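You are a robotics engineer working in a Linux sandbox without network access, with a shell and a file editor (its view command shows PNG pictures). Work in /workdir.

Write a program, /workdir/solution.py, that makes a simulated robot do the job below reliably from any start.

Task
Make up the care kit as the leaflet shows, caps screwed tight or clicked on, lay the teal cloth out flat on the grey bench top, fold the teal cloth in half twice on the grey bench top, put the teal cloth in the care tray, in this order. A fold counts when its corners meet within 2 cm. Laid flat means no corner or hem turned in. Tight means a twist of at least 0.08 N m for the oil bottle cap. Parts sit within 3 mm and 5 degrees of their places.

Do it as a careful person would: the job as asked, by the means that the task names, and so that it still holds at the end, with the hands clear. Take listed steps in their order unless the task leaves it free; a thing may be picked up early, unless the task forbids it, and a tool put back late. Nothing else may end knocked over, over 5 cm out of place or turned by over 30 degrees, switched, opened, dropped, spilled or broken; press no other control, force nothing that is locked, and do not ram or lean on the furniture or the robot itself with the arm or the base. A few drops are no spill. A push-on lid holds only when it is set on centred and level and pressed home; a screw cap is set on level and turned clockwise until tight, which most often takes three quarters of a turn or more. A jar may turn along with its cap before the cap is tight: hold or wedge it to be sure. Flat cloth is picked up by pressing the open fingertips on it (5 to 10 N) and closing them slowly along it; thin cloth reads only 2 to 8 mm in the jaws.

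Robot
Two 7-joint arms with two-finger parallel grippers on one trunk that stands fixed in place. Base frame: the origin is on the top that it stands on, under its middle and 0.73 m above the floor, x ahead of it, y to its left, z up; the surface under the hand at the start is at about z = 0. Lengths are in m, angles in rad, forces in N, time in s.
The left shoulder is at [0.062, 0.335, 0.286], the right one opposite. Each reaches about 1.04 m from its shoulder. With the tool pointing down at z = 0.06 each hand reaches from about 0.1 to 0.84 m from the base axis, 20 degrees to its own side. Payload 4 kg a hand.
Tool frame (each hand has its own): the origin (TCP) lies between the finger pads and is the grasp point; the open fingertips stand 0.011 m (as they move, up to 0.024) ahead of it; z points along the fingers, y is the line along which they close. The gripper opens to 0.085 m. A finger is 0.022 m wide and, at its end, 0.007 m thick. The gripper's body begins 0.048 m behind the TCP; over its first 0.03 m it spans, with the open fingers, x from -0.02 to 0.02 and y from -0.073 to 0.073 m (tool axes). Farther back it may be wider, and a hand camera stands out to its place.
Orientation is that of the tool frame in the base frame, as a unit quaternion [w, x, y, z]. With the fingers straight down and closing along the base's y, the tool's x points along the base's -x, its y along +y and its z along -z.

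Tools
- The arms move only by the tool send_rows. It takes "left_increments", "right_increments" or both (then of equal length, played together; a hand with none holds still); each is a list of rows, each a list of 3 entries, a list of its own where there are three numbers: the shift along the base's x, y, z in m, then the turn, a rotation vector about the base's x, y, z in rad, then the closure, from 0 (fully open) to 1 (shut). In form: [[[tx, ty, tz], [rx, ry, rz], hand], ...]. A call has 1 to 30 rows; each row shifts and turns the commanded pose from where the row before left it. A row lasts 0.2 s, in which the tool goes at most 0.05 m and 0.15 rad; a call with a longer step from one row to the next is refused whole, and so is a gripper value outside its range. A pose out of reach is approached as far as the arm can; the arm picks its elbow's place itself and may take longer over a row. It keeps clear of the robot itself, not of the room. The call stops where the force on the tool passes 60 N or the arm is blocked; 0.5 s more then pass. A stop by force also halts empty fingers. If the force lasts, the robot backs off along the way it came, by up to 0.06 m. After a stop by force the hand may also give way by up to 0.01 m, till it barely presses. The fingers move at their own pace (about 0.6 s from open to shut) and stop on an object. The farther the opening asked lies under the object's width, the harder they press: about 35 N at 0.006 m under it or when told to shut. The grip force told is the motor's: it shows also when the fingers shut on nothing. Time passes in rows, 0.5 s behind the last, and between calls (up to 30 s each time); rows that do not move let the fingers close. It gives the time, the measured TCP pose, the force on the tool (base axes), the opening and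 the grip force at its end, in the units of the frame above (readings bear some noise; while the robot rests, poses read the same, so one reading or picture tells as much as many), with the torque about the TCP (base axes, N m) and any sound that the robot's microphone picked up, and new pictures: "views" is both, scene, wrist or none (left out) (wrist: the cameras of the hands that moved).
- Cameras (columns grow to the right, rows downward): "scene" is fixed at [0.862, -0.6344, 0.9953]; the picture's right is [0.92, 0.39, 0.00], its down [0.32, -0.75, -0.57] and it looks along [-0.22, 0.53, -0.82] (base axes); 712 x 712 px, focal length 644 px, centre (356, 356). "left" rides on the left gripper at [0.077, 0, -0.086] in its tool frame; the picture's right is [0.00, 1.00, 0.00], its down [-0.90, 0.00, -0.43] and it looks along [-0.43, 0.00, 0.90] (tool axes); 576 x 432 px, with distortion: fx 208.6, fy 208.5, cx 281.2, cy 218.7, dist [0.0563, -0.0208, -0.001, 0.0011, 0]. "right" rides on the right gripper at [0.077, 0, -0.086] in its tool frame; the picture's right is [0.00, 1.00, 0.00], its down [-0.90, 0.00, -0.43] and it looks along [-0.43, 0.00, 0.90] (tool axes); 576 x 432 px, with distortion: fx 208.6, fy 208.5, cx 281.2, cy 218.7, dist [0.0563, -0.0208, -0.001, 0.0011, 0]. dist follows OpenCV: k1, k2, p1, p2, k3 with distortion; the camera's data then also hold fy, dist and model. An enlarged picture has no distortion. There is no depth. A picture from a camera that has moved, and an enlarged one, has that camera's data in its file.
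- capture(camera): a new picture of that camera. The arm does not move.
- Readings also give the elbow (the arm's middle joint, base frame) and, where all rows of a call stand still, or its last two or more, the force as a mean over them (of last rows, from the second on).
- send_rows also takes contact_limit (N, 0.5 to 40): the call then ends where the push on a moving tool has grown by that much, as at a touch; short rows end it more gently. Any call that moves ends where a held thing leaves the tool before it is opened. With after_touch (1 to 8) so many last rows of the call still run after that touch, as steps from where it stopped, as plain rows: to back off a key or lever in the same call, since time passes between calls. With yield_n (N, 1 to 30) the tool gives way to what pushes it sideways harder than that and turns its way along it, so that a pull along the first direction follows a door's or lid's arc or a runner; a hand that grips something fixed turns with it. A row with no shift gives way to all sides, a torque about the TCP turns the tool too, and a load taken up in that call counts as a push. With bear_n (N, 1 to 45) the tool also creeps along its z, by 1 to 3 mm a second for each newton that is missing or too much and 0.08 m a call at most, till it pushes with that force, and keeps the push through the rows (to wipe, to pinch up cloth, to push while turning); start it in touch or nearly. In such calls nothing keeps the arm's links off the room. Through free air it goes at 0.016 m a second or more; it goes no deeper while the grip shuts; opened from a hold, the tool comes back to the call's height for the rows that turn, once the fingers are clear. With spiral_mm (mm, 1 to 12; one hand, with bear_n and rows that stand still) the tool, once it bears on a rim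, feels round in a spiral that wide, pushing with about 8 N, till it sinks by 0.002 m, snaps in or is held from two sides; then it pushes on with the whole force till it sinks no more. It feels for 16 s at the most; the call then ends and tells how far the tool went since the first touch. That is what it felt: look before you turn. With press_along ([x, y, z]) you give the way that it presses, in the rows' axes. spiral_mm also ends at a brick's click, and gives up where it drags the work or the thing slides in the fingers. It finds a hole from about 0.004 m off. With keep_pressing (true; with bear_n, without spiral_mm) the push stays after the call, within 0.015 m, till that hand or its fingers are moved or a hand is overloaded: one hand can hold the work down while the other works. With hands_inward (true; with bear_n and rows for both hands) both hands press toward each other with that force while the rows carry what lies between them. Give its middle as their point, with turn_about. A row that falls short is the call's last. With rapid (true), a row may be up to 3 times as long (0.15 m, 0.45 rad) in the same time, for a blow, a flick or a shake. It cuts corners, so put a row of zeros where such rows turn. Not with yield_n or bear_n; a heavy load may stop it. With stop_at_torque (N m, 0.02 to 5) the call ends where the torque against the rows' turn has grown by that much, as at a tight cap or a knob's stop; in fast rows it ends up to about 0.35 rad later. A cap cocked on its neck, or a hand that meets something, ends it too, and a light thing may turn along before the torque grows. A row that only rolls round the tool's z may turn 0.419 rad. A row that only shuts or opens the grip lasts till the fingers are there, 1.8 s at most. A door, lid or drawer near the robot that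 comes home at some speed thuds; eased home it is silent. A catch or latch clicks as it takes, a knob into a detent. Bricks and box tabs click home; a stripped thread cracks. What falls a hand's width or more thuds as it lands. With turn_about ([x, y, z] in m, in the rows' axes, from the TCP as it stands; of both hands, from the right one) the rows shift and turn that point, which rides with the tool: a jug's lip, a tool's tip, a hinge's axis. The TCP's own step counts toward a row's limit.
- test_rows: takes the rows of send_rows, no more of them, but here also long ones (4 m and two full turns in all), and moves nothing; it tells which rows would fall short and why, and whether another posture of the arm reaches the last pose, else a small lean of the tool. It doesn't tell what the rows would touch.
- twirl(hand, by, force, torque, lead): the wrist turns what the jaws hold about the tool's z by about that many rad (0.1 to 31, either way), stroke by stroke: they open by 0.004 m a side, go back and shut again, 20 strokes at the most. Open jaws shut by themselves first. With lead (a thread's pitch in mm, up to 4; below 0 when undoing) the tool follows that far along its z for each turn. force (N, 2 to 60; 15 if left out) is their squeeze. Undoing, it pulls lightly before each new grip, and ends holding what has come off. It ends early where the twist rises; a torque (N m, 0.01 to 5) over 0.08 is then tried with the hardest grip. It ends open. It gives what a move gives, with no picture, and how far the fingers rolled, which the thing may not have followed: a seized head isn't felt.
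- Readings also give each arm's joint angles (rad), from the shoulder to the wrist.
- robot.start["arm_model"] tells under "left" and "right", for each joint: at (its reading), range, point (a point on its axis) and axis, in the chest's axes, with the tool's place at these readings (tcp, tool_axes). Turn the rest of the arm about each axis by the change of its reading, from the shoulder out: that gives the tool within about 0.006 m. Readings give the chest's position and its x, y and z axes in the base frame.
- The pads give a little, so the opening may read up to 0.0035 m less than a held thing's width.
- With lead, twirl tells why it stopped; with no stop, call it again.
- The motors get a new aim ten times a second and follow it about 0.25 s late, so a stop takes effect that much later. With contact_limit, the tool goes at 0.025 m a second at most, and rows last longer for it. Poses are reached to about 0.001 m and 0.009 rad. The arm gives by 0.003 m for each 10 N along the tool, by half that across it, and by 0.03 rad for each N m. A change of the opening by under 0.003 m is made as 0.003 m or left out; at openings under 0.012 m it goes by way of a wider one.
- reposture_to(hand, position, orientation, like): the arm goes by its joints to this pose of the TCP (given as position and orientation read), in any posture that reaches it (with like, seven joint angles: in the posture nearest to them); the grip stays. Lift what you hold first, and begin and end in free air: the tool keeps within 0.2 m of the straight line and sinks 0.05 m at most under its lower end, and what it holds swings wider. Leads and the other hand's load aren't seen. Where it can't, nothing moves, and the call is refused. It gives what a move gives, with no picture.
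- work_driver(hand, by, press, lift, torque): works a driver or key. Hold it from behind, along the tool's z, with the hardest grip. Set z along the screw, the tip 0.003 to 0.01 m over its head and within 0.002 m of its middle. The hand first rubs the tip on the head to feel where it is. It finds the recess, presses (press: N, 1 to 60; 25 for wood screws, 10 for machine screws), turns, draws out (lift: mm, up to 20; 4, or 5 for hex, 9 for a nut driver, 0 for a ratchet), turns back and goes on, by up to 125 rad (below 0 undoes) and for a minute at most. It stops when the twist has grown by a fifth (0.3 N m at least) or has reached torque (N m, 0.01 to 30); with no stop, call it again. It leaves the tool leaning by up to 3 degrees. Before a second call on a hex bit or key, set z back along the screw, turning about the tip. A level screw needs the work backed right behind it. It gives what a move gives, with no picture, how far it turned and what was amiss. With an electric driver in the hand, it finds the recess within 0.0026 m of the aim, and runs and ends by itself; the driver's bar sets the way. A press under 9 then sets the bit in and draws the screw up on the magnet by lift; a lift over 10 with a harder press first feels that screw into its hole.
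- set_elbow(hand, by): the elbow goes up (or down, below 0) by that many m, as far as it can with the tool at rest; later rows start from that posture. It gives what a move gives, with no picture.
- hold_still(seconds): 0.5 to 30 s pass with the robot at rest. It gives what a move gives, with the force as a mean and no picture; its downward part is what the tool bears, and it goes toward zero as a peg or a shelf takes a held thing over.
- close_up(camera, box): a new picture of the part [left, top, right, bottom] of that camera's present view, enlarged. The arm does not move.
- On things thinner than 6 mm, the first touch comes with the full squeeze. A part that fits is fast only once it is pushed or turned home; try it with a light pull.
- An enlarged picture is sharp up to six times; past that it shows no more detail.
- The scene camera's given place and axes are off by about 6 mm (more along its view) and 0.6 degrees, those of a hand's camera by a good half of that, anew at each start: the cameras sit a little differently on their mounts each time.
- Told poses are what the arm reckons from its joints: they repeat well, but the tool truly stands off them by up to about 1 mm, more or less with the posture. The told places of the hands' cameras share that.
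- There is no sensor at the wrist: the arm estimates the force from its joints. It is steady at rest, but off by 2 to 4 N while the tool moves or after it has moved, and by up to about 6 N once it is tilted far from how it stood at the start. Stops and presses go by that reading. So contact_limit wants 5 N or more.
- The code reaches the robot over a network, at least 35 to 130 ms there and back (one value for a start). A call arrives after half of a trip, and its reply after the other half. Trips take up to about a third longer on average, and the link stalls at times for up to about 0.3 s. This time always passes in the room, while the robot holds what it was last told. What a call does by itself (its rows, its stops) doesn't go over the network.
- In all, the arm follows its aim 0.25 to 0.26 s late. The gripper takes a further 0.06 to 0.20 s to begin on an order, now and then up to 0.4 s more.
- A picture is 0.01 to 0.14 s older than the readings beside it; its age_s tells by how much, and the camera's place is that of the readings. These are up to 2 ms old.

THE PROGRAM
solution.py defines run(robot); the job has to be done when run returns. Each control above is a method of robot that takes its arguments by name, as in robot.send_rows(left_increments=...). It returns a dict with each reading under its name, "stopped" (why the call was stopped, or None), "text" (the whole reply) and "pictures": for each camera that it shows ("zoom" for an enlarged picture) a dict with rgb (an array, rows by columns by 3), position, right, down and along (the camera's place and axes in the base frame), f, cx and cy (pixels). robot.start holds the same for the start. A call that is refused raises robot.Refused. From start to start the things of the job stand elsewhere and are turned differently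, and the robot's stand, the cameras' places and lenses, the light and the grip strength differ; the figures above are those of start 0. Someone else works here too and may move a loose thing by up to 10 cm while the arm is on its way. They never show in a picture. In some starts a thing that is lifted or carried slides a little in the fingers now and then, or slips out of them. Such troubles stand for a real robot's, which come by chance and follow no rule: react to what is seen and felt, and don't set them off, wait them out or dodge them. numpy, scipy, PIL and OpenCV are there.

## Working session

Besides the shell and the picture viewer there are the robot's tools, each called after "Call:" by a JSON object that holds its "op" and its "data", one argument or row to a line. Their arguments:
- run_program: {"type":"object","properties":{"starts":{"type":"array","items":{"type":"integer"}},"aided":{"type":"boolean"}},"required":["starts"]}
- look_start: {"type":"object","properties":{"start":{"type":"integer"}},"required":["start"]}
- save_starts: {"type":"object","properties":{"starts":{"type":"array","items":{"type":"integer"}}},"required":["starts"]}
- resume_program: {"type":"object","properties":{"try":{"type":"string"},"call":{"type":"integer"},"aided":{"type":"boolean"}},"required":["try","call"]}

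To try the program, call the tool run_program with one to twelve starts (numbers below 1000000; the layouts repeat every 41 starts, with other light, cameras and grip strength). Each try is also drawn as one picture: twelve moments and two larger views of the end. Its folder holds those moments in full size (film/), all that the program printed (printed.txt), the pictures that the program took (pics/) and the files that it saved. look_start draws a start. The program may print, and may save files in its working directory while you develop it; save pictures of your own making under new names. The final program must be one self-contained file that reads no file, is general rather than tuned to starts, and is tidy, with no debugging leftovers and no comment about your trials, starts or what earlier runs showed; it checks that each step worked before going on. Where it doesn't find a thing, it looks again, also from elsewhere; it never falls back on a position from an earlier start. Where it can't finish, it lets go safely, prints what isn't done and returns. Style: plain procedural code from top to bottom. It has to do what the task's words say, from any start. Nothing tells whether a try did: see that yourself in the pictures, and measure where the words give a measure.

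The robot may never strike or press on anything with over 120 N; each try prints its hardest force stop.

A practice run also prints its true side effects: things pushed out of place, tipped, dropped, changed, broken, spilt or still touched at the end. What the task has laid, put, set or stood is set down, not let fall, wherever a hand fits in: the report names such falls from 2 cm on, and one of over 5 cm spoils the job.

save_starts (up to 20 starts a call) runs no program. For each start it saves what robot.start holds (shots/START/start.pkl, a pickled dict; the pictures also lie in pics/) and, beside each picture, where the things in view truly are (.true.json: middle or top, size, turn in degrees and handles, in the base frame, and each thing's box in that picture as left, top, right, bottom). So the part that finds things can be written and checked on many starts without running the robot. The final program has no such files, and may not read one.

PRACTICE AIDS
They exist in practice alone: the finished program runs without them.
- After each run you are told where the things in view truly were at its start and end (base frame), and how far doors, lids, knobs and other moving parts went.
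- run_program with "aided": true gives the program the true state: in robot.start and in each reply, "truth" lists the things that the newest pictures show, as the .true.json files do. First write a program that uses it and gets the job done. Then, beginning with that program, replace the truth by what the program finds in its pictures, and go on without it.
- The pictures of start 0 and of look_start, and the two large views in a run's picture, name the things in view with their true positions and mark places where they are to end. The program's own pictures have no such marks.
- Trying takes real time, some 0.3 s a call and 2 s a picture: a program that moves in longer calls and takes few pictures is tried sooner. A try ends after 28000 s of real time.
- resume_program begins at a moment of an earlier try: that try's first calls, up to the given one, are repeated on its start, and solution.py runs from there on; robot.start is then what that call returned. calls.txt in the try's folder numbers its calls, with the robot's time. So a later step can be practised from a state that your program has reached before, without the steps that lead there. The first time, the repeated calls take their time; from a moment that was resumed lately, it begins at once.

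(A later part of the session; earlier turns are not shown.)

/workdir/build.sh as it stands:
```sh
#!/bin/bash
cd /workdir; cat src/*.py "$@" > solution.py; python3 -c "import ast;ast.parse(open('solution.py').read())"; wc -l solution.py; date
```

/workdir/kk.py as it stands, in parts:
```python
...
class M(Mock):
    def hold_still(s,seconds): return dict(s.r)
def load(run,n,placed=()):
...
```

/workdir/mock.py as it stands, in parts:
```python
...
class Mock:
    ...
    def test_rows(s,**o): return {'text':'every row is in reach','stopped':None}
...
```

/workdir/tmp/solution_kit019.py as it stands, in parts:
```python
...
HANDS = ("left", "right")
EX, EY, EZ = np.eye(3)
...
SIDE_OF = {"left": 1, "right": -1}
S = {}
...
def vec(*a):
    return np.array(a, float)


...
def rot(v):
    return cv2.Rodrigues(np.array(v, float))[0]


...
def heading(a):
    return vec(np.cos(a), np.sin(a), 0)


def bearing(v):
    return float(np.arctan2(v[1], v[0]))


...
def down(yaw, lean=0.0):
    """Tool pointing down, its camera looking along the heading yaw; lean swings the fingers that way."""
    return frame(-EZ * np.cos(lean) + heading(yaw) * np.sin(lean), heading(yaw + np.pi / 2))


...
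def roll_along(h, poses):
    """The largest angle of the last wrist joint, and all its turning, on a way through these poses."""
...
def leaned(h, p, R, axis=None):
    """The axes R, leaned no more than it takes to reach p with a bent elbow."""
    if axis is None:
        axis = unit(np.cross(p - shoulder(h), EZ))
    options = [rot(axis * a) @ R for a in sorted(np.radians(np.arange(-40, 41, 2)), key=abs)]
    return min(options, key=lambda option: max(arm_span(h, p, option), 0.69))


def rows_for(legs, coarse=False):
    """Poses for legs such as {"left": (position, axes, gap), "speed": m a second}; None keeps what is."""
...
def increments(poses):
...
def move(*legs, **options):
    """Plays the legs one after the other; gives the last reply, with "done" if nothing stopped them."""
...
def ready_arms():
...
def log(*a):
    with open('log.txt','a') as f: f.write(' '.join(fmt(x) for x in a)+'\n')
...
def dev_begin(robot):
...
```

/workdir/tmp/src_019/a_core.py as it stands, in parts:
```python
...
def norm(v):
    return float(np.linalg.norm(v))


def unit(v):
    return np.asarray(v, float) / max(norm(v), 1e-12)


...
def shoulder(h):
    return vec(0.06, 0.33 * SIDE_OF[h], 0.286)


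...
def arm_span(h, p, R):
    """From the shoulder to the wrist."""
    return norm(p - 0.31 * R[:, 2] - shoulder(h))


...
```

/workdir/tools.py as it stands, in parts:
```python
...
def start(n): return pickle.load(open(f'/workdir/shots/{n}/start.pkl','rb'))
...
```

View /workdir/tmp/m.png

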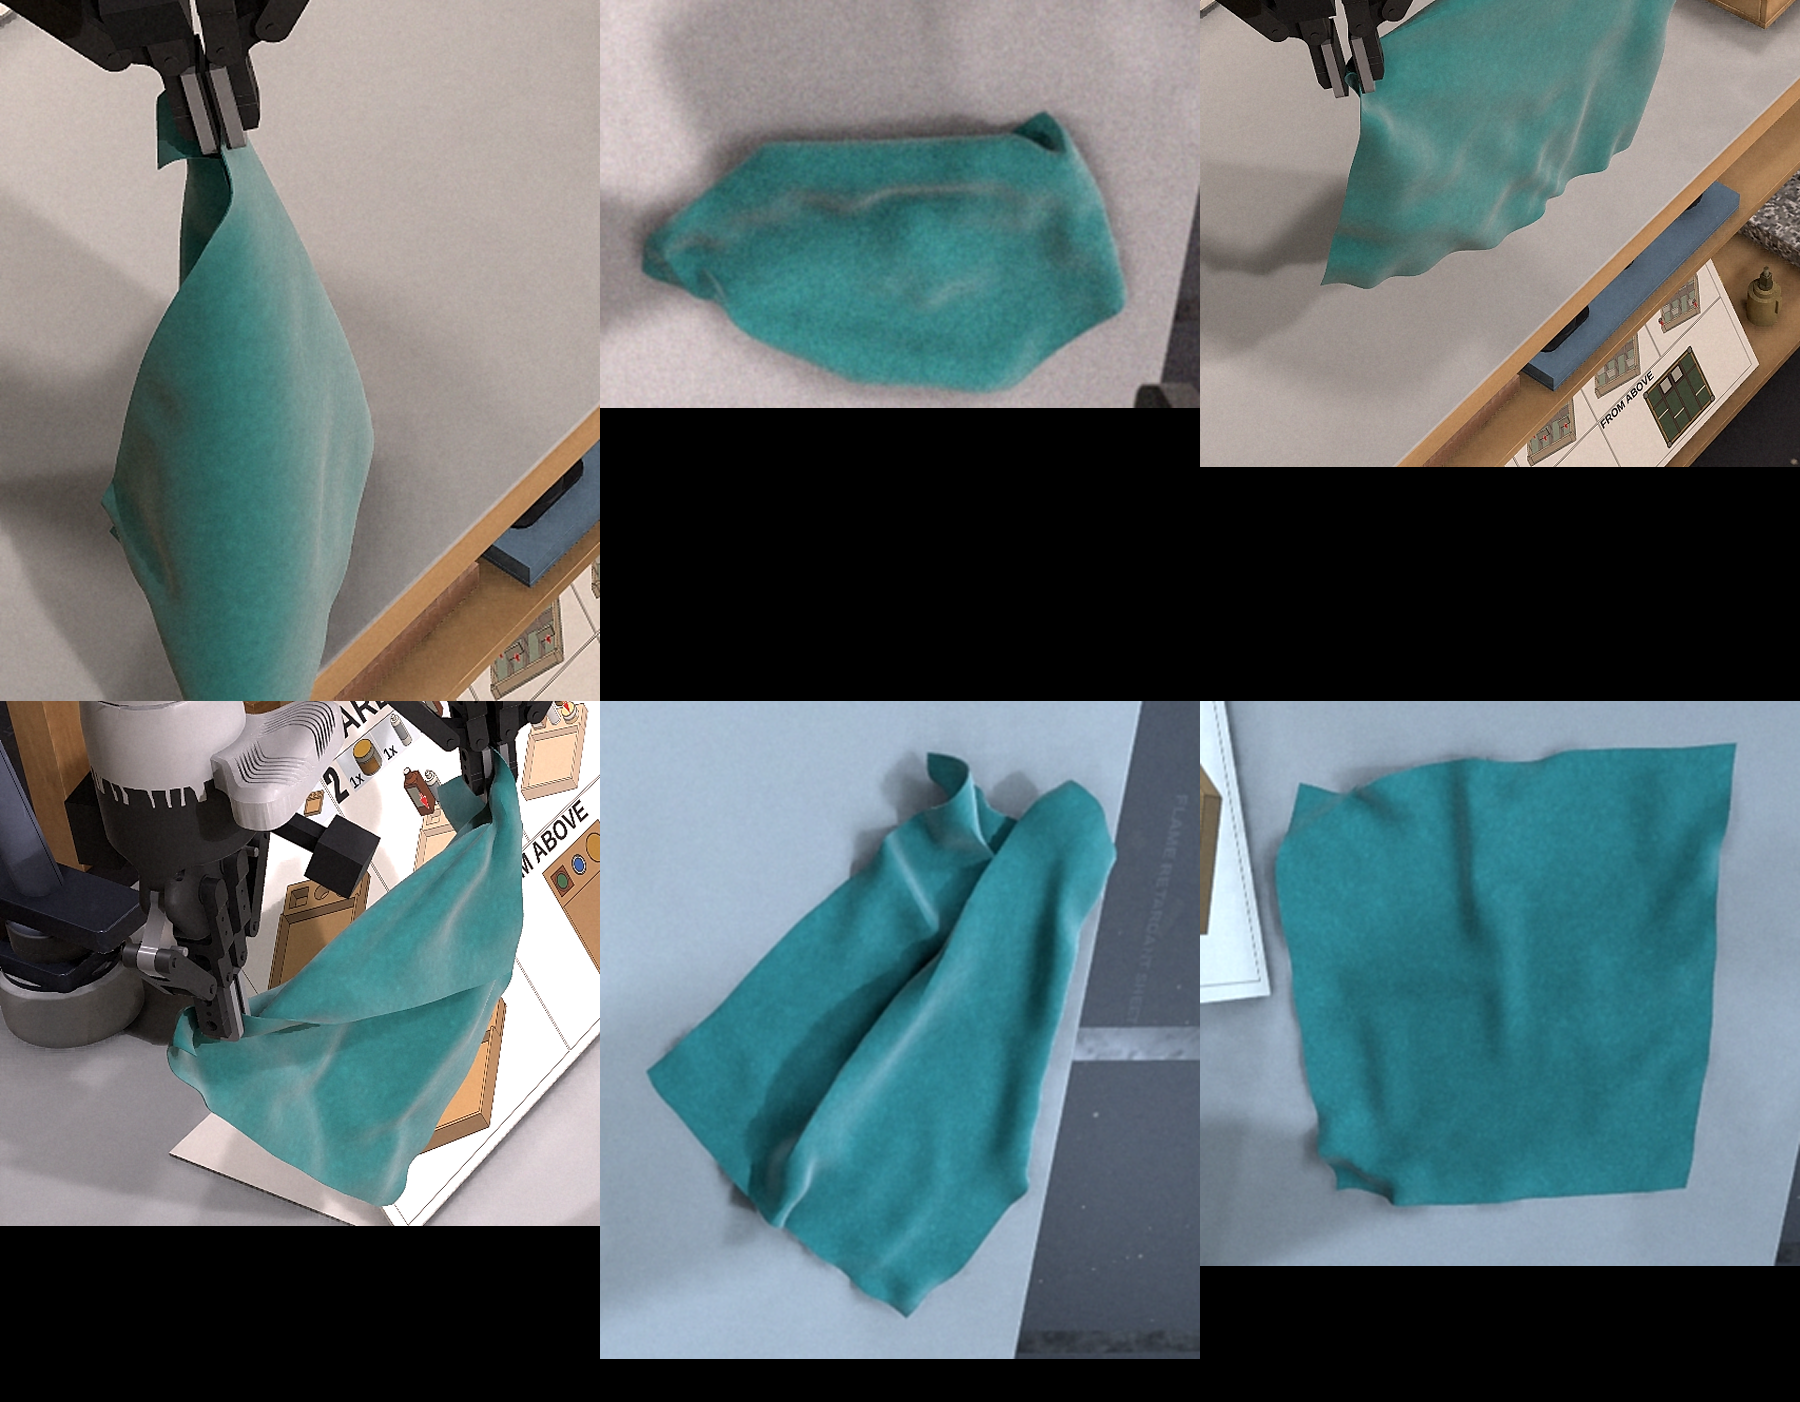

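```bash
cd /workdir; for s in 4 14 9 6 11; do echo == $s; grep -B1 "OFF" runs/013_start$s/log.txt | grep -v "changed by as much\|^--\|snap" | grep -B1 OFF | grep -v "^--" | cut -c1-330 | head -8; done; python3 - <<'E'
import glob,json,pickle
import numpy as np
for s in range(30):
    fs=glob.glob(f'shots/{s}/**/*scene*.true.json',recursive=True)
    t=json.load(open(fs[0])); t=t if isinstance(t,list) else t.get('things',t)
    d={}
    for x in t:
        d.setdefault(x['name'],x)
    print(s,d['care tray'].get('centre'),d['care tray'].get('yaw'),end=' | ')
E
```

```text
== 4
TRUTH 4 hem A0.74 ((0.423 -0.26 0.005) (0.573 -0.219 0.031) (0.687 0.002 0.007) (0.394 0.006 0.008)) 0.73 0.031
  mv t=92.2 w=528 (l 20 [0.4297, 0.0285, 0.1642] e [13.7, 48.0, 139.8] gap 0.0461 F [-1.2, 1.3, 0.0] q7 -1.253 OFF) (r 20 [0.6395, -0.034, 0.1631] e [-16.2, -12.1, 138.7] gap 0.0461 F [-0.9, -0.4, -1.8] q7 -1.045 OFF)
GAPS (0.0023 0.0017)
  mv t=110.6 w=605 (l 13 [0.4247, -0.0059, 0.0981] e [-120.3, -10.7, -235.9] gap 0.002 F [0.6, 0.4, -0.4] q7 -1.208 OFF) (r 13 [0.6445, -0.0622, 0.0955] e [99.5, 162.6, -238.5] gap 0.0 F [-1.7, -0.2, -1.5] q7 1.377 OFF) stopped in row 3 (right hand): the held thing left the tool; the commanded pose is now the measured one
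GAPS (0.0032 0.0072)
  mv t=191.2 w=1039 (l 10 [0.5447, 0.0178, 0.3272] e [-0.3, 4.0, -6.8] gap 0.0032 F [0.8, -3.0, -0.6] q7 -0.473 ) (r 10 [0.542, -0.2361, 0.3259] e [-3.0, -2.3, -8.1] gap 0.002 F [-3.2, 6.2, -2.9] q7 -0.358 OFF)
== 14
GAPS (0.0024 0.0044)
  mv t=56.4 w=355 (l 10 [0.543, -0.0059, 0.3247] e [-2.0, 1.9, -9.3] gap 0.0016 F [1.1, 0.6, 0.6] q7 -0.81 OFF) (r 10 [0.5437, -0.2155, 0.3272] e [-1.3, -3.3, -6.8] gap 0.004 F [0.2, -1.4, -0.1] q7 -2.358 )
  mv t=80.1 w=480 (l 3 [0.4999, 0.2703, 0.299] e [-0.1, 0.3, -1.0] gap 0.0848 F [-0.7, 1.0, 0.4] q7 -0.105 )
  mv t=81.4 w=486 (r 21 [0.563, -0.0216, 0.1528] e [38.0, 258.4, 108.8] gap 0.0 F [-1.0, -1.4, -0.9] q7 1.794 OFF) stopped in row 4 (right hand): the held thing left the tool; the commanded pose is now the measured one
  mv t=97.6 w=575 (l 7 [0.543, -0.0032, 0.3283] e [-2.0, 2.8, -5.7] gap 0.0092 F [-0.6, -1.7, -0.1] q7 -0.988 ) (r 7 [0.5433, -0.2156, 0.3303] e [-1.7, -1.6, -3.7] gap 0.004 F [-0.4, -0.8, -0.5] q7 0.23 )
  mv t=100.0 w=591 (l 2 [0.5422, 0.028, 0.3292] e [-0.8, -52.4, 0.9] gap 0.0028 F [-0.7, -1.7, -1.6] q7 -0.925 OFF) (r 2 [0.5446, -0.2495, 0.3309] e [1.3, 49.7, 0.6] gap 0.0032 F [-0.2, 1.1, -0.4] q7 0.307 OFF) stops so far: 1, the hardest at 60 N
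stopped in row 1 (left hand): the force on the tool passed its limit at 60 N (the readings are from after the stop); the commanded pose is now the measured one
  mv t=101.2 w=602 (l 2 [0.5424, 0.0313, 0.3287] e [0.2, -48.2, -0.5] gap 0.0032 F [-0.3, -4.4, 0.1] q7 -0.92 OFF) (r 2 [0.5438, -0.2531, 0.3307] e [-0.8, 47.9, -0.2] gap 0.0032 F [-0.5, 3.1, -0.6] q7 0.314 OFF) stops so far: 1, the hardest at 60 N
== 9
TRUTH 9 hem A0.78 ((0.667 -0.217 0.007) (0.389 -0.215 0.001) (0.367 -0.016 0.008) (0.575 0.023 0.003)) 0.78 0.025
  mv t=72.2 w=364 (l 15 [0.427, -0.1237, 0.1634] e [10.8, 64.1, 139.0] gap 0.0461 F [1.0, 1.4, 0.5] q7 -0.291 OFF) (r 15 [0.6286, -0.1853, 0.1536] e [-9.8, 4.7, 129.2] gap 0.0464 F [-0.1, 2.6, 2.4] q7 0.742 OFF)
  mv t=88.5 w=426 (l 13 [0.544, -0.0013, 0.328] e [-1.0, 2.4, -6.0] gap 0.0019 F [0.2, 0.0, 0.2] q7 1.559 ) (r 13 [0.5432, -0.2159, 0.3307] e [-1.8, 0.4, -3.3] gap 0.0019 F [1.0, 0.8, 1.2] q7 -0.738 )
  mv t=127.2 w=617 (l 13 [0.6051, 0.0061, 0.0958] e [-66.3, 0.0, 67.4] gap 0.0 F [-0.6, 0.6, 0.1] q7 0.169 OFF) (r 13 [0.6049, -0.2252, 0.0959] e [-67.1, 0.3, 67.9] gap 0.0008 F [0.6, 2.2, 2.5] q7 -1.958 OFF) stopped in row 9 (left hand): the held thing left the tool; the commanded pose is now the measured one
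  mv t=166.8 w=792 (l 15 [0.5627, -0.1282, 0.0246] e [-0.3, -0.3, 0.2] gap 0.0464 F [0.3, 0.8, 1.1] q7 -0.335 ) (r 15 [0.5205, -0.3031, 0.0259] e [0.3, -0.3, 1.5] gap 0.0464 F [0.7, 0.8, 7.4] q7 0.211 )
  mv t=174.9 w=863 (l 9 [0.5644, -0.131, 0.0267] e [1.4, -3.1, 2.3] gap 0.004 F [0.0, -2.0, 5.9] q7 -0.335 ) (r 9 [0.5221, -0.3033, 0.0334] e [1.9, -0.5, 9.0] gap 0.0045 F [0.9, 3.0, 7.5] q7 0.204 OFF)
== 6
TRUTH 6 ends A0.19 ((0.6 -0.09 0.003) (0.59 0.004 0.001) (0.478 0.131 0.001) (0.566 -0.004 0.04)) 0.21 0.061
  mv t=9.6 w=25 (l 11 [0.5289, 0.1415, 0.043] e [1.3, 0.7, 18.6] gap 0.0512 F [-9.8, 7.6, 34.3] q7 -0.298 OFF) (r 11 [0.5817, -0.0617, 0.0255] e [-0.5, 0.3, 1.1] gap 0.0464 F [0.9, 2.0, 1.1] q7 0.349 )
  mv t=11.6 w=39 (l 6 [0.5279, 0.1399, 0.1314] e [-1.0, -1.6, -18.6] gap 0.046 F [1.4, 0.4, -1.4] q7 -0.26 OFF) (r 6 [0.5807, -0.0616, 0.1508] e [-1.0, 0.1, 0.8] gap 0.046 F [0.9, 1.0, -0.7] q7 0.3 )
TRUTH 6 hem A0.61 ((0.657 -0.176 0.002) (0.388 -0.234 0.001) (0.487 0.002 0.001) (0.525 -0.04 0.008)) 0.61 0.036
  mv t=80.3 w=442 (l 15 [0.4296, -0.1087, 0.1734] e [17.2, 96.5, 149.0] gap 0.0464 F [-0.5, 2.6, -2.3] q7 -0.311 OFF) (r 15 [0.601, -0.1524, 0.1732] e [-16.7, 6.3, 148.8] gap 0.0464 F [2.6, -0.6, -0.5] q7 0.843 OFF)
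GAPS (0.0024 0.0024)
  mv t=151.9 w=845 (l 10 [0.5434, -0.0035, 0.3254] e [-1.6, 2.7, -8.6] gap 0.0019 F [-0.2, -1.9, -1.2] q7 -1.211 OFF) (r 10 [0.5418, -0.2154, 0.3297] e [-3.2, -1.6, -4.3] gap 0.0024 F [1.4, 3.1, -0.6] q7 -0.841 )
== 11
  mv t=89.0 w=507 (l 17 [0.5609, -0.0568, 0.025] e [-0.6, -1.6, 0.6] gap 0.0465 F [0.8, -0.8, 1.3] q7 -0.365 ) (r 17 [0.5389, -0.2936, 0.0247] e [0.1, -0.0, 0.3] gap 0.0465 F [-0.6, -0.3, 1.0] q7 0.073 )
  mv t=97.3 w=576 (l 9 [0.5601, -0.0634, 0.0257] e [-1.4, -8.2, 1.3] gap 0.0081 F [-0.2, -7.4, 6.9] q7 -0.368 OFF) (r 9 [0.5401, -0.2867, 0.025] e [1.3, 6.9, 0.6] gap 0.0028 F [2.2, 7.4, 6.9] q7 0.08 )
  mv t=99.3 w=589 (l 7 [0.543, 0.0042, 0.3274] e [-2.0, -0.5, -6.6] gap 0.0084 F [0.9, -11.5, 1.2] q7 -0.37 ) (r 7 [0.5429, -0.2233, 0.33] e [-2.1, 1.4, -4.0] gap 0.0031 F [-1.3, 10.1, -1.5] q7 -0.234 )
  mv t=100.4 w=595 (l 2 [0.5451, 0.0281, 0.3276] e [2.1, -52.5, 0.2] gap 0.0 F [0.4, -0.4, 0.7] q7 -0.344 OFF) (r 2 [0.5436, -0.2474, 0.3313] e [0.7, 52.3, 1.3] gap 0.0025 F [0.7, 0.6, -0.5] q7 -0.204 OFF) stopped in row 1 (left hand): the held thing left the tool; the commanded pose is now the measured one
0 [0.551, 0.288, 0.015] 82.0 | 1 [0.51, 0.302, 0.015] 3.0 | 2 [0.533, 0.308, 0.015] 91.0 | 3 [0.564, 0.303, 0.015] 98.0 | 4 [0.547, 0.289, 0.015] 79.0 | 5 [0.534, 0.25, 0.015] 101.0 | 6 [0.565, 0.266, 0.015] 81.0 | 7 [0.522, 0.293, 0.015] 90.0 | 8 [0.539, 0.219, 0.015] 31.0 | 9 [0.555, 0.289, 0.015] 91.0 | 10 [0.54, 0.288, 0.015] 63.0 | 11 [0.52, 0.302, 0.015] 89.0 | 12 [0.516, 0.238, 0.015] -85.0 | 13 [0.547, 0.239, 0.015] -6.0 | 14 [0.543, 0.292, 0.015] 92.0 | 15 [0.549, 0.291, 0.015] 88.0 | 16 [0.536, 0.301, 0.015] 95.0 | 17 [0.514, 0.292, 0.015] 91.0 | 18 [0.558, 0.297, 0.015] 85.0 | 19 [0.55, 0.252, 0.015] 68.0 | 20 [0.536, 0.304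, 0.015] 94.0 | 21 [0.518, 0.3, 0.015] 91.0 | 22 [0.557, 0.306, 0.015] 93.0 | 23 [0.538, 0.301, 0.015] 91.0 | 24 [0.524, 0.286, 0.015] 85.0 | 25 [0.554, 0.339, 0.015] 91.0 | 26 [0.557, 0.251, 0.015] 111.0 | 27 [0.525, 0.299, 0.015] 91.0 | 28 [0.551, 0.318, 0.015] 88.0 | 29 [0.549, 0.266, 0.015] 8.0 | 
```

```bash
cd /workdir; python3 - <<'E'
import pickle,numpy as np
s=pickle.load(open('shots/0/start.pkl','rb'))
m=s['arm_model']
for h in ('left','right'):
    print(h, {k:(v if k!='joints' else None) for k,v in m[h].items()} if isinstance(m[h],dict) else '')
    for j in (m[h]['joints'] if isinstance(m[h],dict) else m[h]): print('  ',j)
E
grep -h "  test" runs/01[5-9]*/log.txt | cut -c1-330 | sort | uniq -c | sort -rn | head -8
```

```text
left {'at': [0.41382, 0.37455, 0.95278, 1.51879, -0.30718, 1.40551, -2.58518], 'range': [[-3.05433, 3.05433], [-2.19911, 2.19911], [-3.05433, 3.05433], [0.03491, 2.53073], [-3.05433, 3.05433], [-2.04204, 2.04204], [-3.05433, 3.05433]], 'point': [[0.06, 0.33, -0.1283], [0.0622, 0.3349, 0.0], [0.1352, 0.3098, 0.1958], [0.2086, 0.2735, 0.3897], [0.3862, 0.3768, 0.3538], [0.475, 0.4318, 0.3364], [0.4753, 0.4318, 0.169]], 'axis': [[0.0, 0.0, -1.0], [0.4022, 0.9156, 0.0], [0.335, -0.1472, 0.9306], [-0.4615, 0.8355, 0.2983], [0.8378, 0.521, -0.1634], [-0.5281, 0.8492, -0.0001], [0.001, 0.0006, -1.0]], 'slides': [False, False, False, False, False, False, False], 'tcp': [0.4754, 0.4319, 0.0269], 'tool_axes': [[-1.0, 0.0001, -0.001], [0.0001, 1.0, 0.0006], [0.001, 0.0006, -1.0]]}Traceback (most recent call last):
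  File "<stdin>", line 6, in <module>
KeyError: 'joints'
```

```bash
cd /workdir; cat > exp/t1.py <<'E'
def run(robot):
    dev_begin(robot); ready_arms()
    move({'left':(vec(0.5,0.2,0.22),down(-np.pi*1.25)),'right':(vec(0.5,-0.35,0.22),down(-np.pi*0.75))})
    r=robot.hold_still(seconds=0.5); log('READY',r['text'])
    rng=np.random.default_rng(S['sid']); out=[]
    for n in range(330):
        line=rng.uniform(-0.25,np.pi+0.25); span=rng.choice([0.115,0.115,0.16,0.22,0.22,0.28])
        mid=vec(rng.uniform(0.5,0.6),rng.uniform(-0.25,0.3 if span<0.12 else 0.05),0.025)
        poses={}
        for h,side in SIDE_OF.items():
            o=side*heading(line); p=mid+o*span/2
            yaw=bearing(o)+(0 if span<0.12 else rng.choice([-1,1])*np.pi/4)
            R=rot(np.cross(EZ,o)*rng.uniform(-0.1,0.45)+o*rng.uniform(-0.3,0.3))@down(yaw)
            R=leaned(h,p,R)
            poses[h]=(p,R)
        legs=[{h:(p+0.1*EZ+SIDE_OF[h]*heading(line)*0.03,R) for h,(p,R) in poses.items()},poses]
        try: text=robot.test_rows(**increments(rows_for(legs,coarse=True)))['text']
        except robot.Refused as e: text='REF '+str(e)
        out.append((line,span,mid,poses,{h:roll_along(h,[poses[h]])[0] for h in HANDS},text))
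    pickle.dump(out,open('scan.pkl','wb'))
    for line,span,y in ((90,.24,-.11),(20,.24,-.11),(160,.24,-.11),(90,.115,0.0),(45,.115,-.05),(135,.115,-.05)):
        line=np.radians(line)
        r=move({h:(vec(.55,y,.08)+side*heading(line)*span/2,rot(np.cross(EZ,side*heading(line))*0.2)@down(bearing(side*heading(line)))) for h,side in SIDE_OF.items()})
        log('ELB',np.degrees(line),span,r['left_elbow'],r['right_elbow'],S['left']['p']-0.31*S['left']['R'][:,2],S['right']['p']-0.31*S['right']['R'][:,2])
        move({'left':(vec(0.5,0.2,0.22),down(-np.pi*1.25)),'right':(vec(0.5,-0.35,0.22),down(-np.pi*0.75))})
E
./build.sh exp/t1.py
```

```text
1554 solution.py
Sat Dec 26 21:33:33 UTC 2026
```

Call:
{"op": "run_program", "data": {
  "starts": [0,7,9]
}}

```text
start 0: the program ran to its end; ended at 72 s after 350 calls; force stops 0; side effects: none; picture: runs/020_start0/film.png
truly, at the start (base frame, m): care tray middle [0.551, 0.288, 0.015], turned 82.0 degrees; beeswax tin middle [0.685, 0.477, 0.028], turned -174.0 degrees; wood soap bottle middle [0.551, 0.453, 0.054], turned 161.0 degrees; worktop oil bottle middle [0.49, 0.464, 0.061], turned 92.0 degrees; oil bottle cap middle [0.442, 0.526, 0.015], turned -42.0 degrees; soap bottle cap middle [0.55, 0.516, 0.018], turned 160.0 degrees; beeswax tin lid middle [0.62, 0.582, 0.012], turned 62.0 degrees; teal cloth middle [0.516, -0.014, 0.019], its own corners [[0.54, -0.124, 0.001], [0.534, -0.014, 0.001], [0.412, 0.083, 0.011], [0.575, -0.045, 0.001]], 24% lying open; grey bench top top [0.34, 0.113, 0.0], turned 90.0 degrees; care tray top [0.586, 0.284, 0.006], turned 82.0 degrees; worktop care leaflet middle [0.26, 0.112, 0.133], turned 90.0 degrees; care goods board middle [0.573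, 0.503, 0.004], turned 92.0 degrees; beige shorts middle [0.217, 0.555, 0.037], its own corners (two of the hem, then the upper outer ends) [[0.226, 0.606, 0.005], [0.107, 0.599, 0.005], [0.094, 0.49, 0.009], [0.244, 0.465, 0.007]], the middle of its top edge [0.139, 0.536, 0.005], 19% lying open; laser bracket middle [0.76, 0.723, 0.311], slid to -0.0 (shut 0.0, open 0.16); clothes tub middle [0.205, 0.561, 0.03], turned -180.0 degrees
truly, at the end (base frame, m): care tray middle [0.551, 0.288, 0.015], turned 82.0 degrees; beeswax tin middle [0.685, 0.477, 0.028], turned -174.0 degrees; wood soap bottle middle [0.551, 0.453, 0.054], turned 161.0 degrees; worktop oil bottle middle [0.49, 0.464, 0.061], turned 92.0 degrees; oil bottle cap middle [0.442, 0.526, 0.015], turned -42.0 degrees; soap bottle cap middle [0.55, 0.516, 0.018], turned 160.0 degrees; beeswax tin lid middle [0.62, 0.582, 0.012], turned 62.0 degrees; teal cloth middle [0.516, -0.014, 0.019], its own corners [[0.54, -0.124, 0.001], [0.534, -0.014, 0.001], [0.412, 0.083, 0.011], [0.575, -0.045, 0.001]], 24% lying open; grey bench top top [0.34, 0.113, 0.0], turned 90.0 degrees; care tray top [0.586, 0.284, 0.006], turned 82.0 degrees; worktop care leaflet middle [0.259, 0.111, 0.133], turned 90.0 degrees; care goods board middle [0.573, 0.503, 0.004], turned 92.0 degrees
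truly, parts that move: laser bracket slides from 0 (shut) to 160 (open) mm: -0 at the start, -0 to -0 on the way, -0 at the end

start 7: the program ran to its end; ended at 69 s after 350 calls; force stops 0; side effects: none; picture: runs/020_start7/film.png
truly, at the start (base frame, m): care tray middle [0.522, 0.293, 0.015], turned 90.0 degrees; beeswax tin middle [0.696, 0.457, 0.026], turned -31.0 degrees; wood soap bottle middle [0.56, 0.464, 0.054], turned 90.0 degrees; worktop oil bottle middle [0.476, 0.464, 0.061], turned 90.0 degrees; oil bottle cap middle [0.476, 0.538, 0.017], turned 90.0 degrees; soap bottle cap middle [0.536, 0.602, 0.01], turned 90.0 degrees; beeswax tin lid middle [0.624, 0.617, 0.007], turned 33.0 degrees; teal cloth middle [0.499, 0.015, 0.018], its own corners [[0.541, -0.095, 0.001], [0.521, 0.005, 0.002], [0.387, 0.109, 0.001], [0.567, 0.026, 0.01]], 23% lying open; grey bench top top [0.34, 0.113, 0.0], turned 90.0 degrees; care tray top [0.557, 0.293, 0.006], turned 90.0 degrees; worktop care leaflet middle [0.26, 0.112, 0.133], turned 90.0 degrees; care goods board middle [0.56, 0.5, 0.004], turned 90.0 degrees; laser bracket middle [0.76, 0.723, 0.311], slid to -0.0 (shut 0.0, open 0.16); beige shorts middle [0.217, 0.555, 0.037], its own corners (two of the hem, then the upper outer ends) [[0.226, 0.606, 0.005], [0.107, 0.599, 0.005], [0.094, 0.49, 0.009], [0.244, 0.465, 0.007]], the middle of its top edge [0.139, 0.536, 0.005], 19% lying open; clothes tub middle [0.205, 0.561, 0.03], turned -180.0 degrees; blue quick clamp release tab middle [0.507, 0.941, 0.163], slid to -0.0 (shut 0.0, open 0.004)
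truly, at the end (base frame, m): care tray middle [0.522, 0.293, 0.015], turned 90.0 degrees; beeswax tin middle [0.696, 0.457, 0.026], turned -31.0 degrees; wood soap bottle middle [0.56, 0.464, 0.054], turned 90.0 degrees; worktop oil bottle middle [0.476, 0.464, 0.061], turned 90.0 degrees; oil bottle cap middle [0.476, 0.538, 0.017], turned 90.0 degrees; soap bottle cap middle [0.536, 0.602, 0.01], turned 90.0 degrees; beeswax tin lid middle [0.624, 0.617, 0.007], turned 33.0 degrees; teal cloth middle [0.499, 0.015, 0.018], its own corners [[0.541, -0.095, 0.001], [0.521, 0.005, 0.002], [0.387, 0.109, 0.001], [0.567, 0.026, 0.01]], 23% lying open; grey bench top top [0.34, 0.113, 0.0], turned 90.0 degrees; care tray top [0.557, 0.293, 0.006], turned 90.0 degrees; worktop care leaflet middle [0.258, 0.11, 0.133], turned 89.0 degrees; care goods board middle [0.56, 0.5, 0.004], turned 90.0 degrees
truly, parts that move: laser bracket slides from 0 (shut) to 160 (open) mm: -0 at the start, -0 to -0 on the way, -0 at the end; blue quick clamp release tab slides from 0 (shut) to 4 (open) mm: -0 at the start, -0 to -0 on the way, -0 at the end

start 9: the program ran to its end; ended at 81 s after 350 calls; force stops 0; side effects: none; picture: runs/020_start9/film.png
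truly, at the start (base frame, m): care tray middle [0.555, 0.289, 0.015], turned 91.0 degrees; beeswax tin middle [0.591, 0.459, 0.028], turned 144.0 degrees; wood soap bottle middle [0.654, 0.535, 0.054], turned -179.0 degrees; worktop oil bottle middle [0.4, 0.446, 0.055], turned 111.0 degrees; oil bottle cap middle [0.515, 0.481, 0.017], turned -146.0 degrees; soap bottle cap middle [0.56, 0.538, 0.018], turned 90.0 degrees; beeswax tin lid middle [0.575, 0.616, 0.007], turned -131.0 degrees; teal cloth middle [0.511, 0.011, 0.019], its own corners [[0.533, -0.102, 0.001], [0.51, 0.001, 0.001], [0.423, 0.113, 0.001], [0.561, -0.009, 0.024]], 21% lying open; grey bench top top [0.34, 0.113, 0.0], turned 90.0 degrees; care tray top [0.59, 0.29, 0.006], turned 91.0 degrees; worktop care leaflet middle [0.26, 0.112, 0.133], turned 90.0 degrees; beige shorts middle [0.217, 0.555, 0.037], its own corners (two of the hem, then the upper outer ends) [[0.226, 0.606, 0.005], [0.106, 0.599, 0.005], [0.093, 0.49, 0.009], [0.243, 0.465, 0.007]], the middle of its top edge [0.138, 0.537, 0.005], 19% lying open; care goods board middle [0.56, 0.5, 0.004], turned 90.0 degrees; clothes tub middle [0.204, 0.561, 0.03], turned 180.0 degrees; laser bracket middle [0.76, 0.723, 0.311], slid to -0.0 (shut 0.0, open 0.16)
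truly, at the end (base frame, m): care tray middle [0.555, 0.289, 0.015], turned 91.0 degrees; beeswax tin middle [0.591, 0.459, 0.028], turned 144.0 degrees; wood soap bottle middle [0.654, 0.535, 0.054], turned -179.0 degrees; worktop oil bottle middle [0.4, 0.446, 0.055], turned 111.0 degrees; oil bottle cap middle [0.515, 0.481, 0.017], turned -146.0 degrees; soap bottle cap middle [0.56, 0.538, 0.018], turned 90.0 degrees; beeswax tin lid middle [0.575, 0.616, 0.007], turned -131.0 degrees; teal cloth middle [0.511, 0.011, 0.019], its own corners [[0.533, -0.102, 0.001], [0.51, 0.001, 0.001], [0.423, 0.113, 0.001], [0.561, -0.009, 0.024]], 21% lying open; grey bench top top [0.34, 0.113, 0.0], turned 90.0 degrees; care tray top [0.59, 0.29, 0.006], turned 91.0 degrees; worktop care leaflet middle [0.258, 0.11, 0.133], turned 89.0 degrees; care goods board middle [0.56, 0.5, 0.004], turned 90.0 degrees
truly, parts that move: laser bracket slides from 0 (shut) to 160 (open) mm: -0 at the start, -0 to -0 on the way, -0 at the end
```

```bash
cd /workdir; grep -h "^ELB" runs/020_start0/log.txt; python3 - <<'E'
import pickle,glob,re,collections,numpy as np
D=[x for f in glob.glob('runs/020*/scan.pkl') for x in pickle.load(open(f,'rb'))]
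C=collections.Counter(re.sub(r'[-\d.]+','#',x[5])[:260] for x in D)
for k,v in C.most_common(14): print(v,k.replace('\n',' | '))
print([x[5] for x in D if 'short' in x[5]][:3])
E
```

```text
ELB 90.0 0.24 (0.3559 0.233 0.5691) (0.329 -0.2871 0.6059) [0.5504, 0.0707, 0.3828] [0.5505, -0.2922, 0.3836]
ELB 20.0 0.24 (0.427 0.1359 0.357) (0.2089 -0.191 0.6541) [0.6954, -0.0205, 0.4052] [0.3863, -0.1842, 0.3949]
ELB 160.0 0.24 (0.219 0.1081 0.606) (0.4301 -0.2529 0.4709) [0.3782, -0.0472, 0.3841] [0.7212, -0.1711, 0.3838]
ELB 90.0 0.115 (0.3569 0.2898 0.5811) (0.328 -0.2141 0.5891) [0.5513, 0.1473, 0.38] [0.5521, -0.145, 0.3789]
ELB 45.0 0.115 (0.4111 0.2431 0.5009) (0.2701 -0.189 0.6219) [0.6329, 0.055, 0.3821] [0.4704, -0.152, 0.3823]
ELB 135.0 0.115 (0.2949 0.189 0.605) (0.379 -0.2379 0.544) [0.4694, 0.0532, 0.3824] [0.6331, -0.1514, 0.3814]
902 every row is in reach
54 left hand would fall short: row # (row #: the arm would meet the other arm; short by # m and # rad; another posture of the arm reaches the last pose)
10 left hand would fall short: row # (row #: the arm would meet the other arm; short by # m and # rad; another posture of the arm reaches the last pose) | right hand would fall short: row # (row #: the arm would meet the other arm; short by # m and # rad; another p
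9 left hand would fall short: row #, # (row #: the arm would meet the other arm; short by # m and # rad; another posture of the arm reaches the last pose)
3 left hand would fall short: row # (row #: the arm would meet the other arm; short by # m and # rad; another posture of the arm reaches the last pose) | right hand would fall short: row # (row #: the arm would meet the other arm; short by # m and # rad; no clear 
3 left hand would fall short: row #, #, # (row #: the arm would meet the other arm; short by # m and # rad; another posture of the arm reaches the last pose)
2 left hand would fall short: row # (row #: joint # at its end (# is at the shoulder); short by # m and # rad; another posture of the arm reaches the last pose)
2 right hand would fall short: row #, # (row #: joint # at its end (# is at the shoulder); short by # m and # rad; no clear posture reaches the last pose from here; it does with the tool turned by [#, #, #] rad about the base axes)
2 left hand would fall short: row #, # (row #: the arm would meet the other arm; short by # m and # rad; another posture of the arm reaches the last pose) | right hand would fall short: row # (row #: the arm would meet the other arm; short by # m and # rad; anothe
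1 left hand would fall short: row #, # (row #: joint # at its end (# is at the shoulder); short by # m and # rad; another posture of the arm reaches the last pose)
1 right hand would fall short: row # (row #: joint # at its end (# is at the shoulder); short by # m and # rad; another posture of the arm reaches the last pose)
1 right hand would fall short: row #, # (row #: joint # at its end (# is at the shoulder); short by # m and # rad; another posture of the arm reaches the last pose)
['left hand would fall short: row 5 (row 5: the arm would meet the other arm; short by 0.077 m and 0.0 rad; another posture of the arm reaches the last pose)', 'left hand would fall short: row 2 (row 2: the arm would meet the other arm; short by 0.028 m and 0.209 rad; another posture of the arm reaches the last pose)', 'left hand would fall short: row 3 (row 3: the arm would meet the other arm; short by 0.101 m and 0.052 rad; another posture of the arm reaches the last pose)']
```

```bash
cd /workdir; cat > tmp/t20.py <<'E'
import pickle,glob,re,collections,numpy as np
G={}; exec(open('src/a_core.py').read(),G); globals().update(G)
D=[x for f in glob.glob('runs/020*/scan.pkl') for x in pickle.load(open(f,'rb'))]
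def chain(h,p,R):
    w=p-0.31*R[:,2]; s=shoulder(h); d=min(norm(w-s),0.73); u=unit(w-s)
    a=(0.42**2-0.315**2+d*d)/(2*d); e=s+a*u+np.sqrt(max(0.42**2-a*a,0))*unit(EZ-u*u[2])
    return np.vstack([np.linspace(p-0.1*R[:,2],w,8),np.linspace(w,e,11)])
rows=[]
for line,span,mid,poses,roll,text in D:
    A,B=[chain(h,*poses[h]) for h in HANDS]
    M=np.linalg.norm(A[:,None]-B,axis=2)
    rows.append((np.degrees(line),span,mid[1],M[:8,:8].min(),min(M[7:].min(),M[:,7:].min()),'meet' in text,'joint' in text,max(roll.values()),max(arm_span(h,*poses[h]) for h in HANDS)))
r=np.array(rows)
for lo in np.arange(0.04,0.3,0.02):
    k=(r[:,4]>=lo)&(r[:,4]<lo+0.02); print('forearm',round(lo,2),k.sum(),r[k,5].sum())
for lo in np.arange(0.04,0.2,0.02):
    k=(r[:,3]>=lo)&(r[:,3]<lo+0.02); print('hands',round(lo,2),k.sum(),r[k,5].sum())
print(np.round(r[(r[:,5]>0)&(r[:,4]>0.17)],3)); print(np.round(r[r[:,6]>0],2))
for sp in (0.115,0.16,0.22,0.28):
    print(sp,[ '%d/%d'%(r[k,5].sum(),k.sum()) for lo in range(-15,195,15) for k in [(r[:,1]==sp)&(r[:,0]>=lo)&(r[:,0]<lo+15)]])
E
python3 tmp/t20.py
```

```text
forearm 0.04 7 4.0
forearm 0.06 12 5.0
forearm 0.08 26 7.0
forearm 0.1 40 10.0
forearm 0.12 60 13.0
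forearm 0.14 62 8.0
forearm 0.16 74 6.0
forearm 0.18 71 14.0
forearm 0.2 87 7.0
forearm 0.22 76 3.0
forearm 0.24 77 3.0
forearm 0.26 62 0.0
forearm 0.28 55 0.0
hands 0.04 2 0.0
hands 0.06 4 2.0
hands 0.08 3 1.0
hands 0.1 34 2.0
hands 0.12 89 4.0
hands 0.14 115 4.0
hands 0.16 114 8.0
hands 0.18 102 6.0
[[ 1.65868e+02  2.80000e-01 -1.83000e-01  2.96000e-01  1.84000e-01
   1.00000e+00  0.00000e+00  2.50400e+00  6.86000e-01]
 [ 1.73107e+02  2.20000e-01 -2.21000e-01  2.50000e-01  2.38000e-01
   1.00000e+00  0.00000e+00  2.30000e+00  5.83000e-01]
 [ 1.51706e+02  2.80000e-01 -1.53000e-01  3.03000e-01  2.46000e-01
   1.00000e+00  0.00000e+00  2.91100e+00  6.29000e-01]
 [ 1.68024e+02  2.20000e-01 -1.84000e-01  2.40000e-01  1.86000e-01
   1.00000e+00  0.00000e+00  2.65300e+00  6.04000e-01]
 [ 1.82317e+02  2.80000e-01 -1.08000e-01  2.68000e-01  1.74000e-01
   1.00000e+00  0.00000e+00  2.47400e+00  6.86000e-01]
 [ 1.91985e+02  2.20000e-01 -2.42000e-01  2.48000e-01  1.76000e-01
   1.00000e+00  0.00000e+00  2.47200e+00  6.88000e-01]
 [ 1.90220e+02  2.20000e-01 -2.42000e-01  2.48000e-01  2.03000e-01
   1.00000e+00  0.00000e+00  2.67400e+00  6.56000e-01]
 [ 1.87767e+02  1.60000e-01 -2.09000e-01  2.24000e-01  1.94000e-01
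   1.00000e+00  0.00000e+00  2.15200e+00  6.74000e-01]
 [ 1.19362e+02  2.20000e-01 -2.45000e-01  2.41000e-01  2.48000e-01
   1.00000e+00  0.00000e+00  2.94600e+00  6.58000e-01]
 [ 1.52839e+02  2.80000e-01 -2.46000e-01  3.07000e-01  2.00000e-01
   1.00000e+00  0.00000e+00  2.57300e+00  6.47000e-01]
 [ 1.58937e+02  2.20000e-01  4.00000e-03  2.54000e-01  2.01000e-01
   1.00000e+00  0.00000e+00  2.89600e+00  6.88000e-01]
 [ 1.87053e+02  2.20000e-01 -2.12000e-01  2.76000e-01  1.87000e-01
   1.00000e+00  0.00000e+00  2.45300e+00  6.55000e-01]
 [ 1.33275e+02  2.20000e-01 -2.45000e-01  2.38000e-01  2.18000e-01
   1.00000e+00  0.00000e+00  2.83100e+00  6.80000e-01]
 [ 1.48700e+02  2.20000e-01 -1.04000e-01  2.42000e-01  2.06000e-01
   1.00000e+00  0.00000e+00  2.94800e+00  6.55000e-01]
 [ 1.73581e+02  2.20000e-01 -2.24000e-01  2.78000e-01  2.13000e-01
   1.00000e+00  0.00000e+00  2.39200e+00  6.65000e-01]
 [ 1.39490e+02  2.20000e-01 -2.30000e-01  2.42000e-01  2.45000e-01
   1.00000e+00  0.00000e+00  2.83500e+00  6.37000e-01]
 [ 1.59526e+02  2.20000e-01 -2.02000e-01  2.55000e-01  1.96000e-01
   1.00000e+00  0.00000e+00  2.59000e+00  6.83000e-01]
 [ 1.71359e+02  1.60000e-01 -1.80000e-01  2.14000e-01  2.37000e-01
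   1.00000e+00  0.00000e+00  2.48500e+00  6.45000e-01]
 [ 1.87243e+02  2.20000e-01 -1.72000e-01  2.56000e-01  1.76000e-01
   1.00000e+00  0.00000e+00  2.38100e+00  6.43000e-01]
 [ 1.29908e+02  1.60000e-01 -1.96000e-01  2.06000e-01  2.28000e-01
   1.00000e+00  0.00000e+00  3.16800e+00  6.45000e-01]
 [ 1.81368e+02  1.60000e-01 -2.49000e-01  2.40000e-01  2.04000e-01
   1.00000e+00  0.00000e+00  2.39500e+00  6.70000e-01]
 [ 1.47016e+02  2.20000e-01 -1.62000e-01  2.45000e-01  1.99000e-01
   1.00000e+00  0.00000e+00  2.84700e+00  6.45000e-01]
 [ 1.83920e+02  2.80000e-01 -2.42000e-01  3.34000e-01  1.99000e-01
   1.00000e+00  0.00000e+00  2.46600e+00  6.80000e-01]
 [ 1.48856e+02  2.20000e-01 -5.60000e-02  2.45000e-01  1.75000e-01
   1.00000e+00  0.00000e+00  2.94100e+00  6.89000e-01]
 [ 1.69928e+02  1.60000e-01 -1.74000e-01  1.92000e-01  1.83000e-01
   1.00000e+00  0.00000e+00  2.65100e+00  6.04000e-01]
 [ 1.45790e+02  2.20000e-01 -2.50000e-01  2.50000e-01  1.86000e-01
   1.00000e+00  0.00000e+00  2.79900e+00  6.60000e-01]
 [ 1.85205e+02  1.15000e-01 -1.49000e-01  1.75000e-01  1.87000e-01
   1.00000e+00  0.00000e+00  3.01800e+00  6.80000e-01]
 [ 1.90837e+02  2.80000e-01 -2.27000e-01  3.09000e-01  2.18000e-01
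   1.00000e+00  0.00000e+00  2.19200e+00  6.90000e-01]
 [ 1.83830e+02  1.15000e-01 -1.72000e-01  1.78000e-01  1.85000e-01
   1.00000e+00  0.00000e+00  3.04700e+00  6.60000e-01]
 [ 1.89356e+02  1.60000e-01 -2.00000e-01  2.00000e-01  1.87000e-01
   1.00000e+00  0.00000e+00  2.20500e+00  6.22000e-01]
 [ 1.79248e+02  2.20000e-01 -7.50000e-02  2.77000e-01  1.98000e-01
   1.00000e+00  0.00000e+00  2.55900e+00  6.87000e-01]]
[[ 1.0880e+01  2.2000e-01 -1.9000e-01  2.5000e-01  3.0000e-01  0.0000e+00
   1.0000e+00  3.1000e+00  7.0000e-01]
 [-1.1400e+01  2.2000e-01 -1.9000e-01  1.9000e-01  1.6000e-01  0.0000e+00
   1.0000e+00  2.8500e+00  7.3000e-01]
 [ 1.4559e+02  2.2000e-01  5.0000e-02  2.7000e-01  3.3000e-01  0.0000e+00
   1.0000e+00  3.1000e+00  6.9000e-01]
 [ 1.9343e+02  1.2000e-01  2.7000e-01  1.2000e-01  1.9000e-01  0.0000e+00
   1.0000e+00  2.9200e+00  7.3000e-01]
 [ 1.8047e+02  1.2000e-01  2.9000e-01  1.3000e-01  2.3000e-01  0.0000e+00
   1.0000e+00  2.8400e+00  7.2000e-01]
 [ 9.0100e+00  2.8000e-01 -2.4000e-01  3.2000e-01  3.3000e-01  0.0000e+00
   1.0000e+00  2.9300e+00  7.2000e-01]
 [-2.1900e+00  2.8000e-01 -2.0000e-01  3.0000e-01  3.3000e-01  0.0000e+00
   1.0000e+00  2.9500e+00  6.9000e-01]]
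0.115 ['4/24', '0/24', '0/29', '0/24', '1/21', '0/24', '0/27', '0/20', '0/24', '0/26', '0/24', '2/22', '2/20', '9/27']
0.16 ['1/14', '0/8', '0/7', '0/6', '0/7', '0/11', '0/5', '0/13', '0/10', '1/13', '1/19', '2/14', '2/9', '6/15']
0.22 ['0/19', '0/28', '0/27', '0/25', '0/25', '0/19', '0/29', '0/23', '1/22', '1/19', '6/21', '3/21', '12/30', '14/30']
0.28 ['1/7', '0/6', '0/14', '0/14', '0/13', '0/17', '0/13', '0/10', '0/13', '0/16', '0/10', '2/10', '1/8', '9/14']
```

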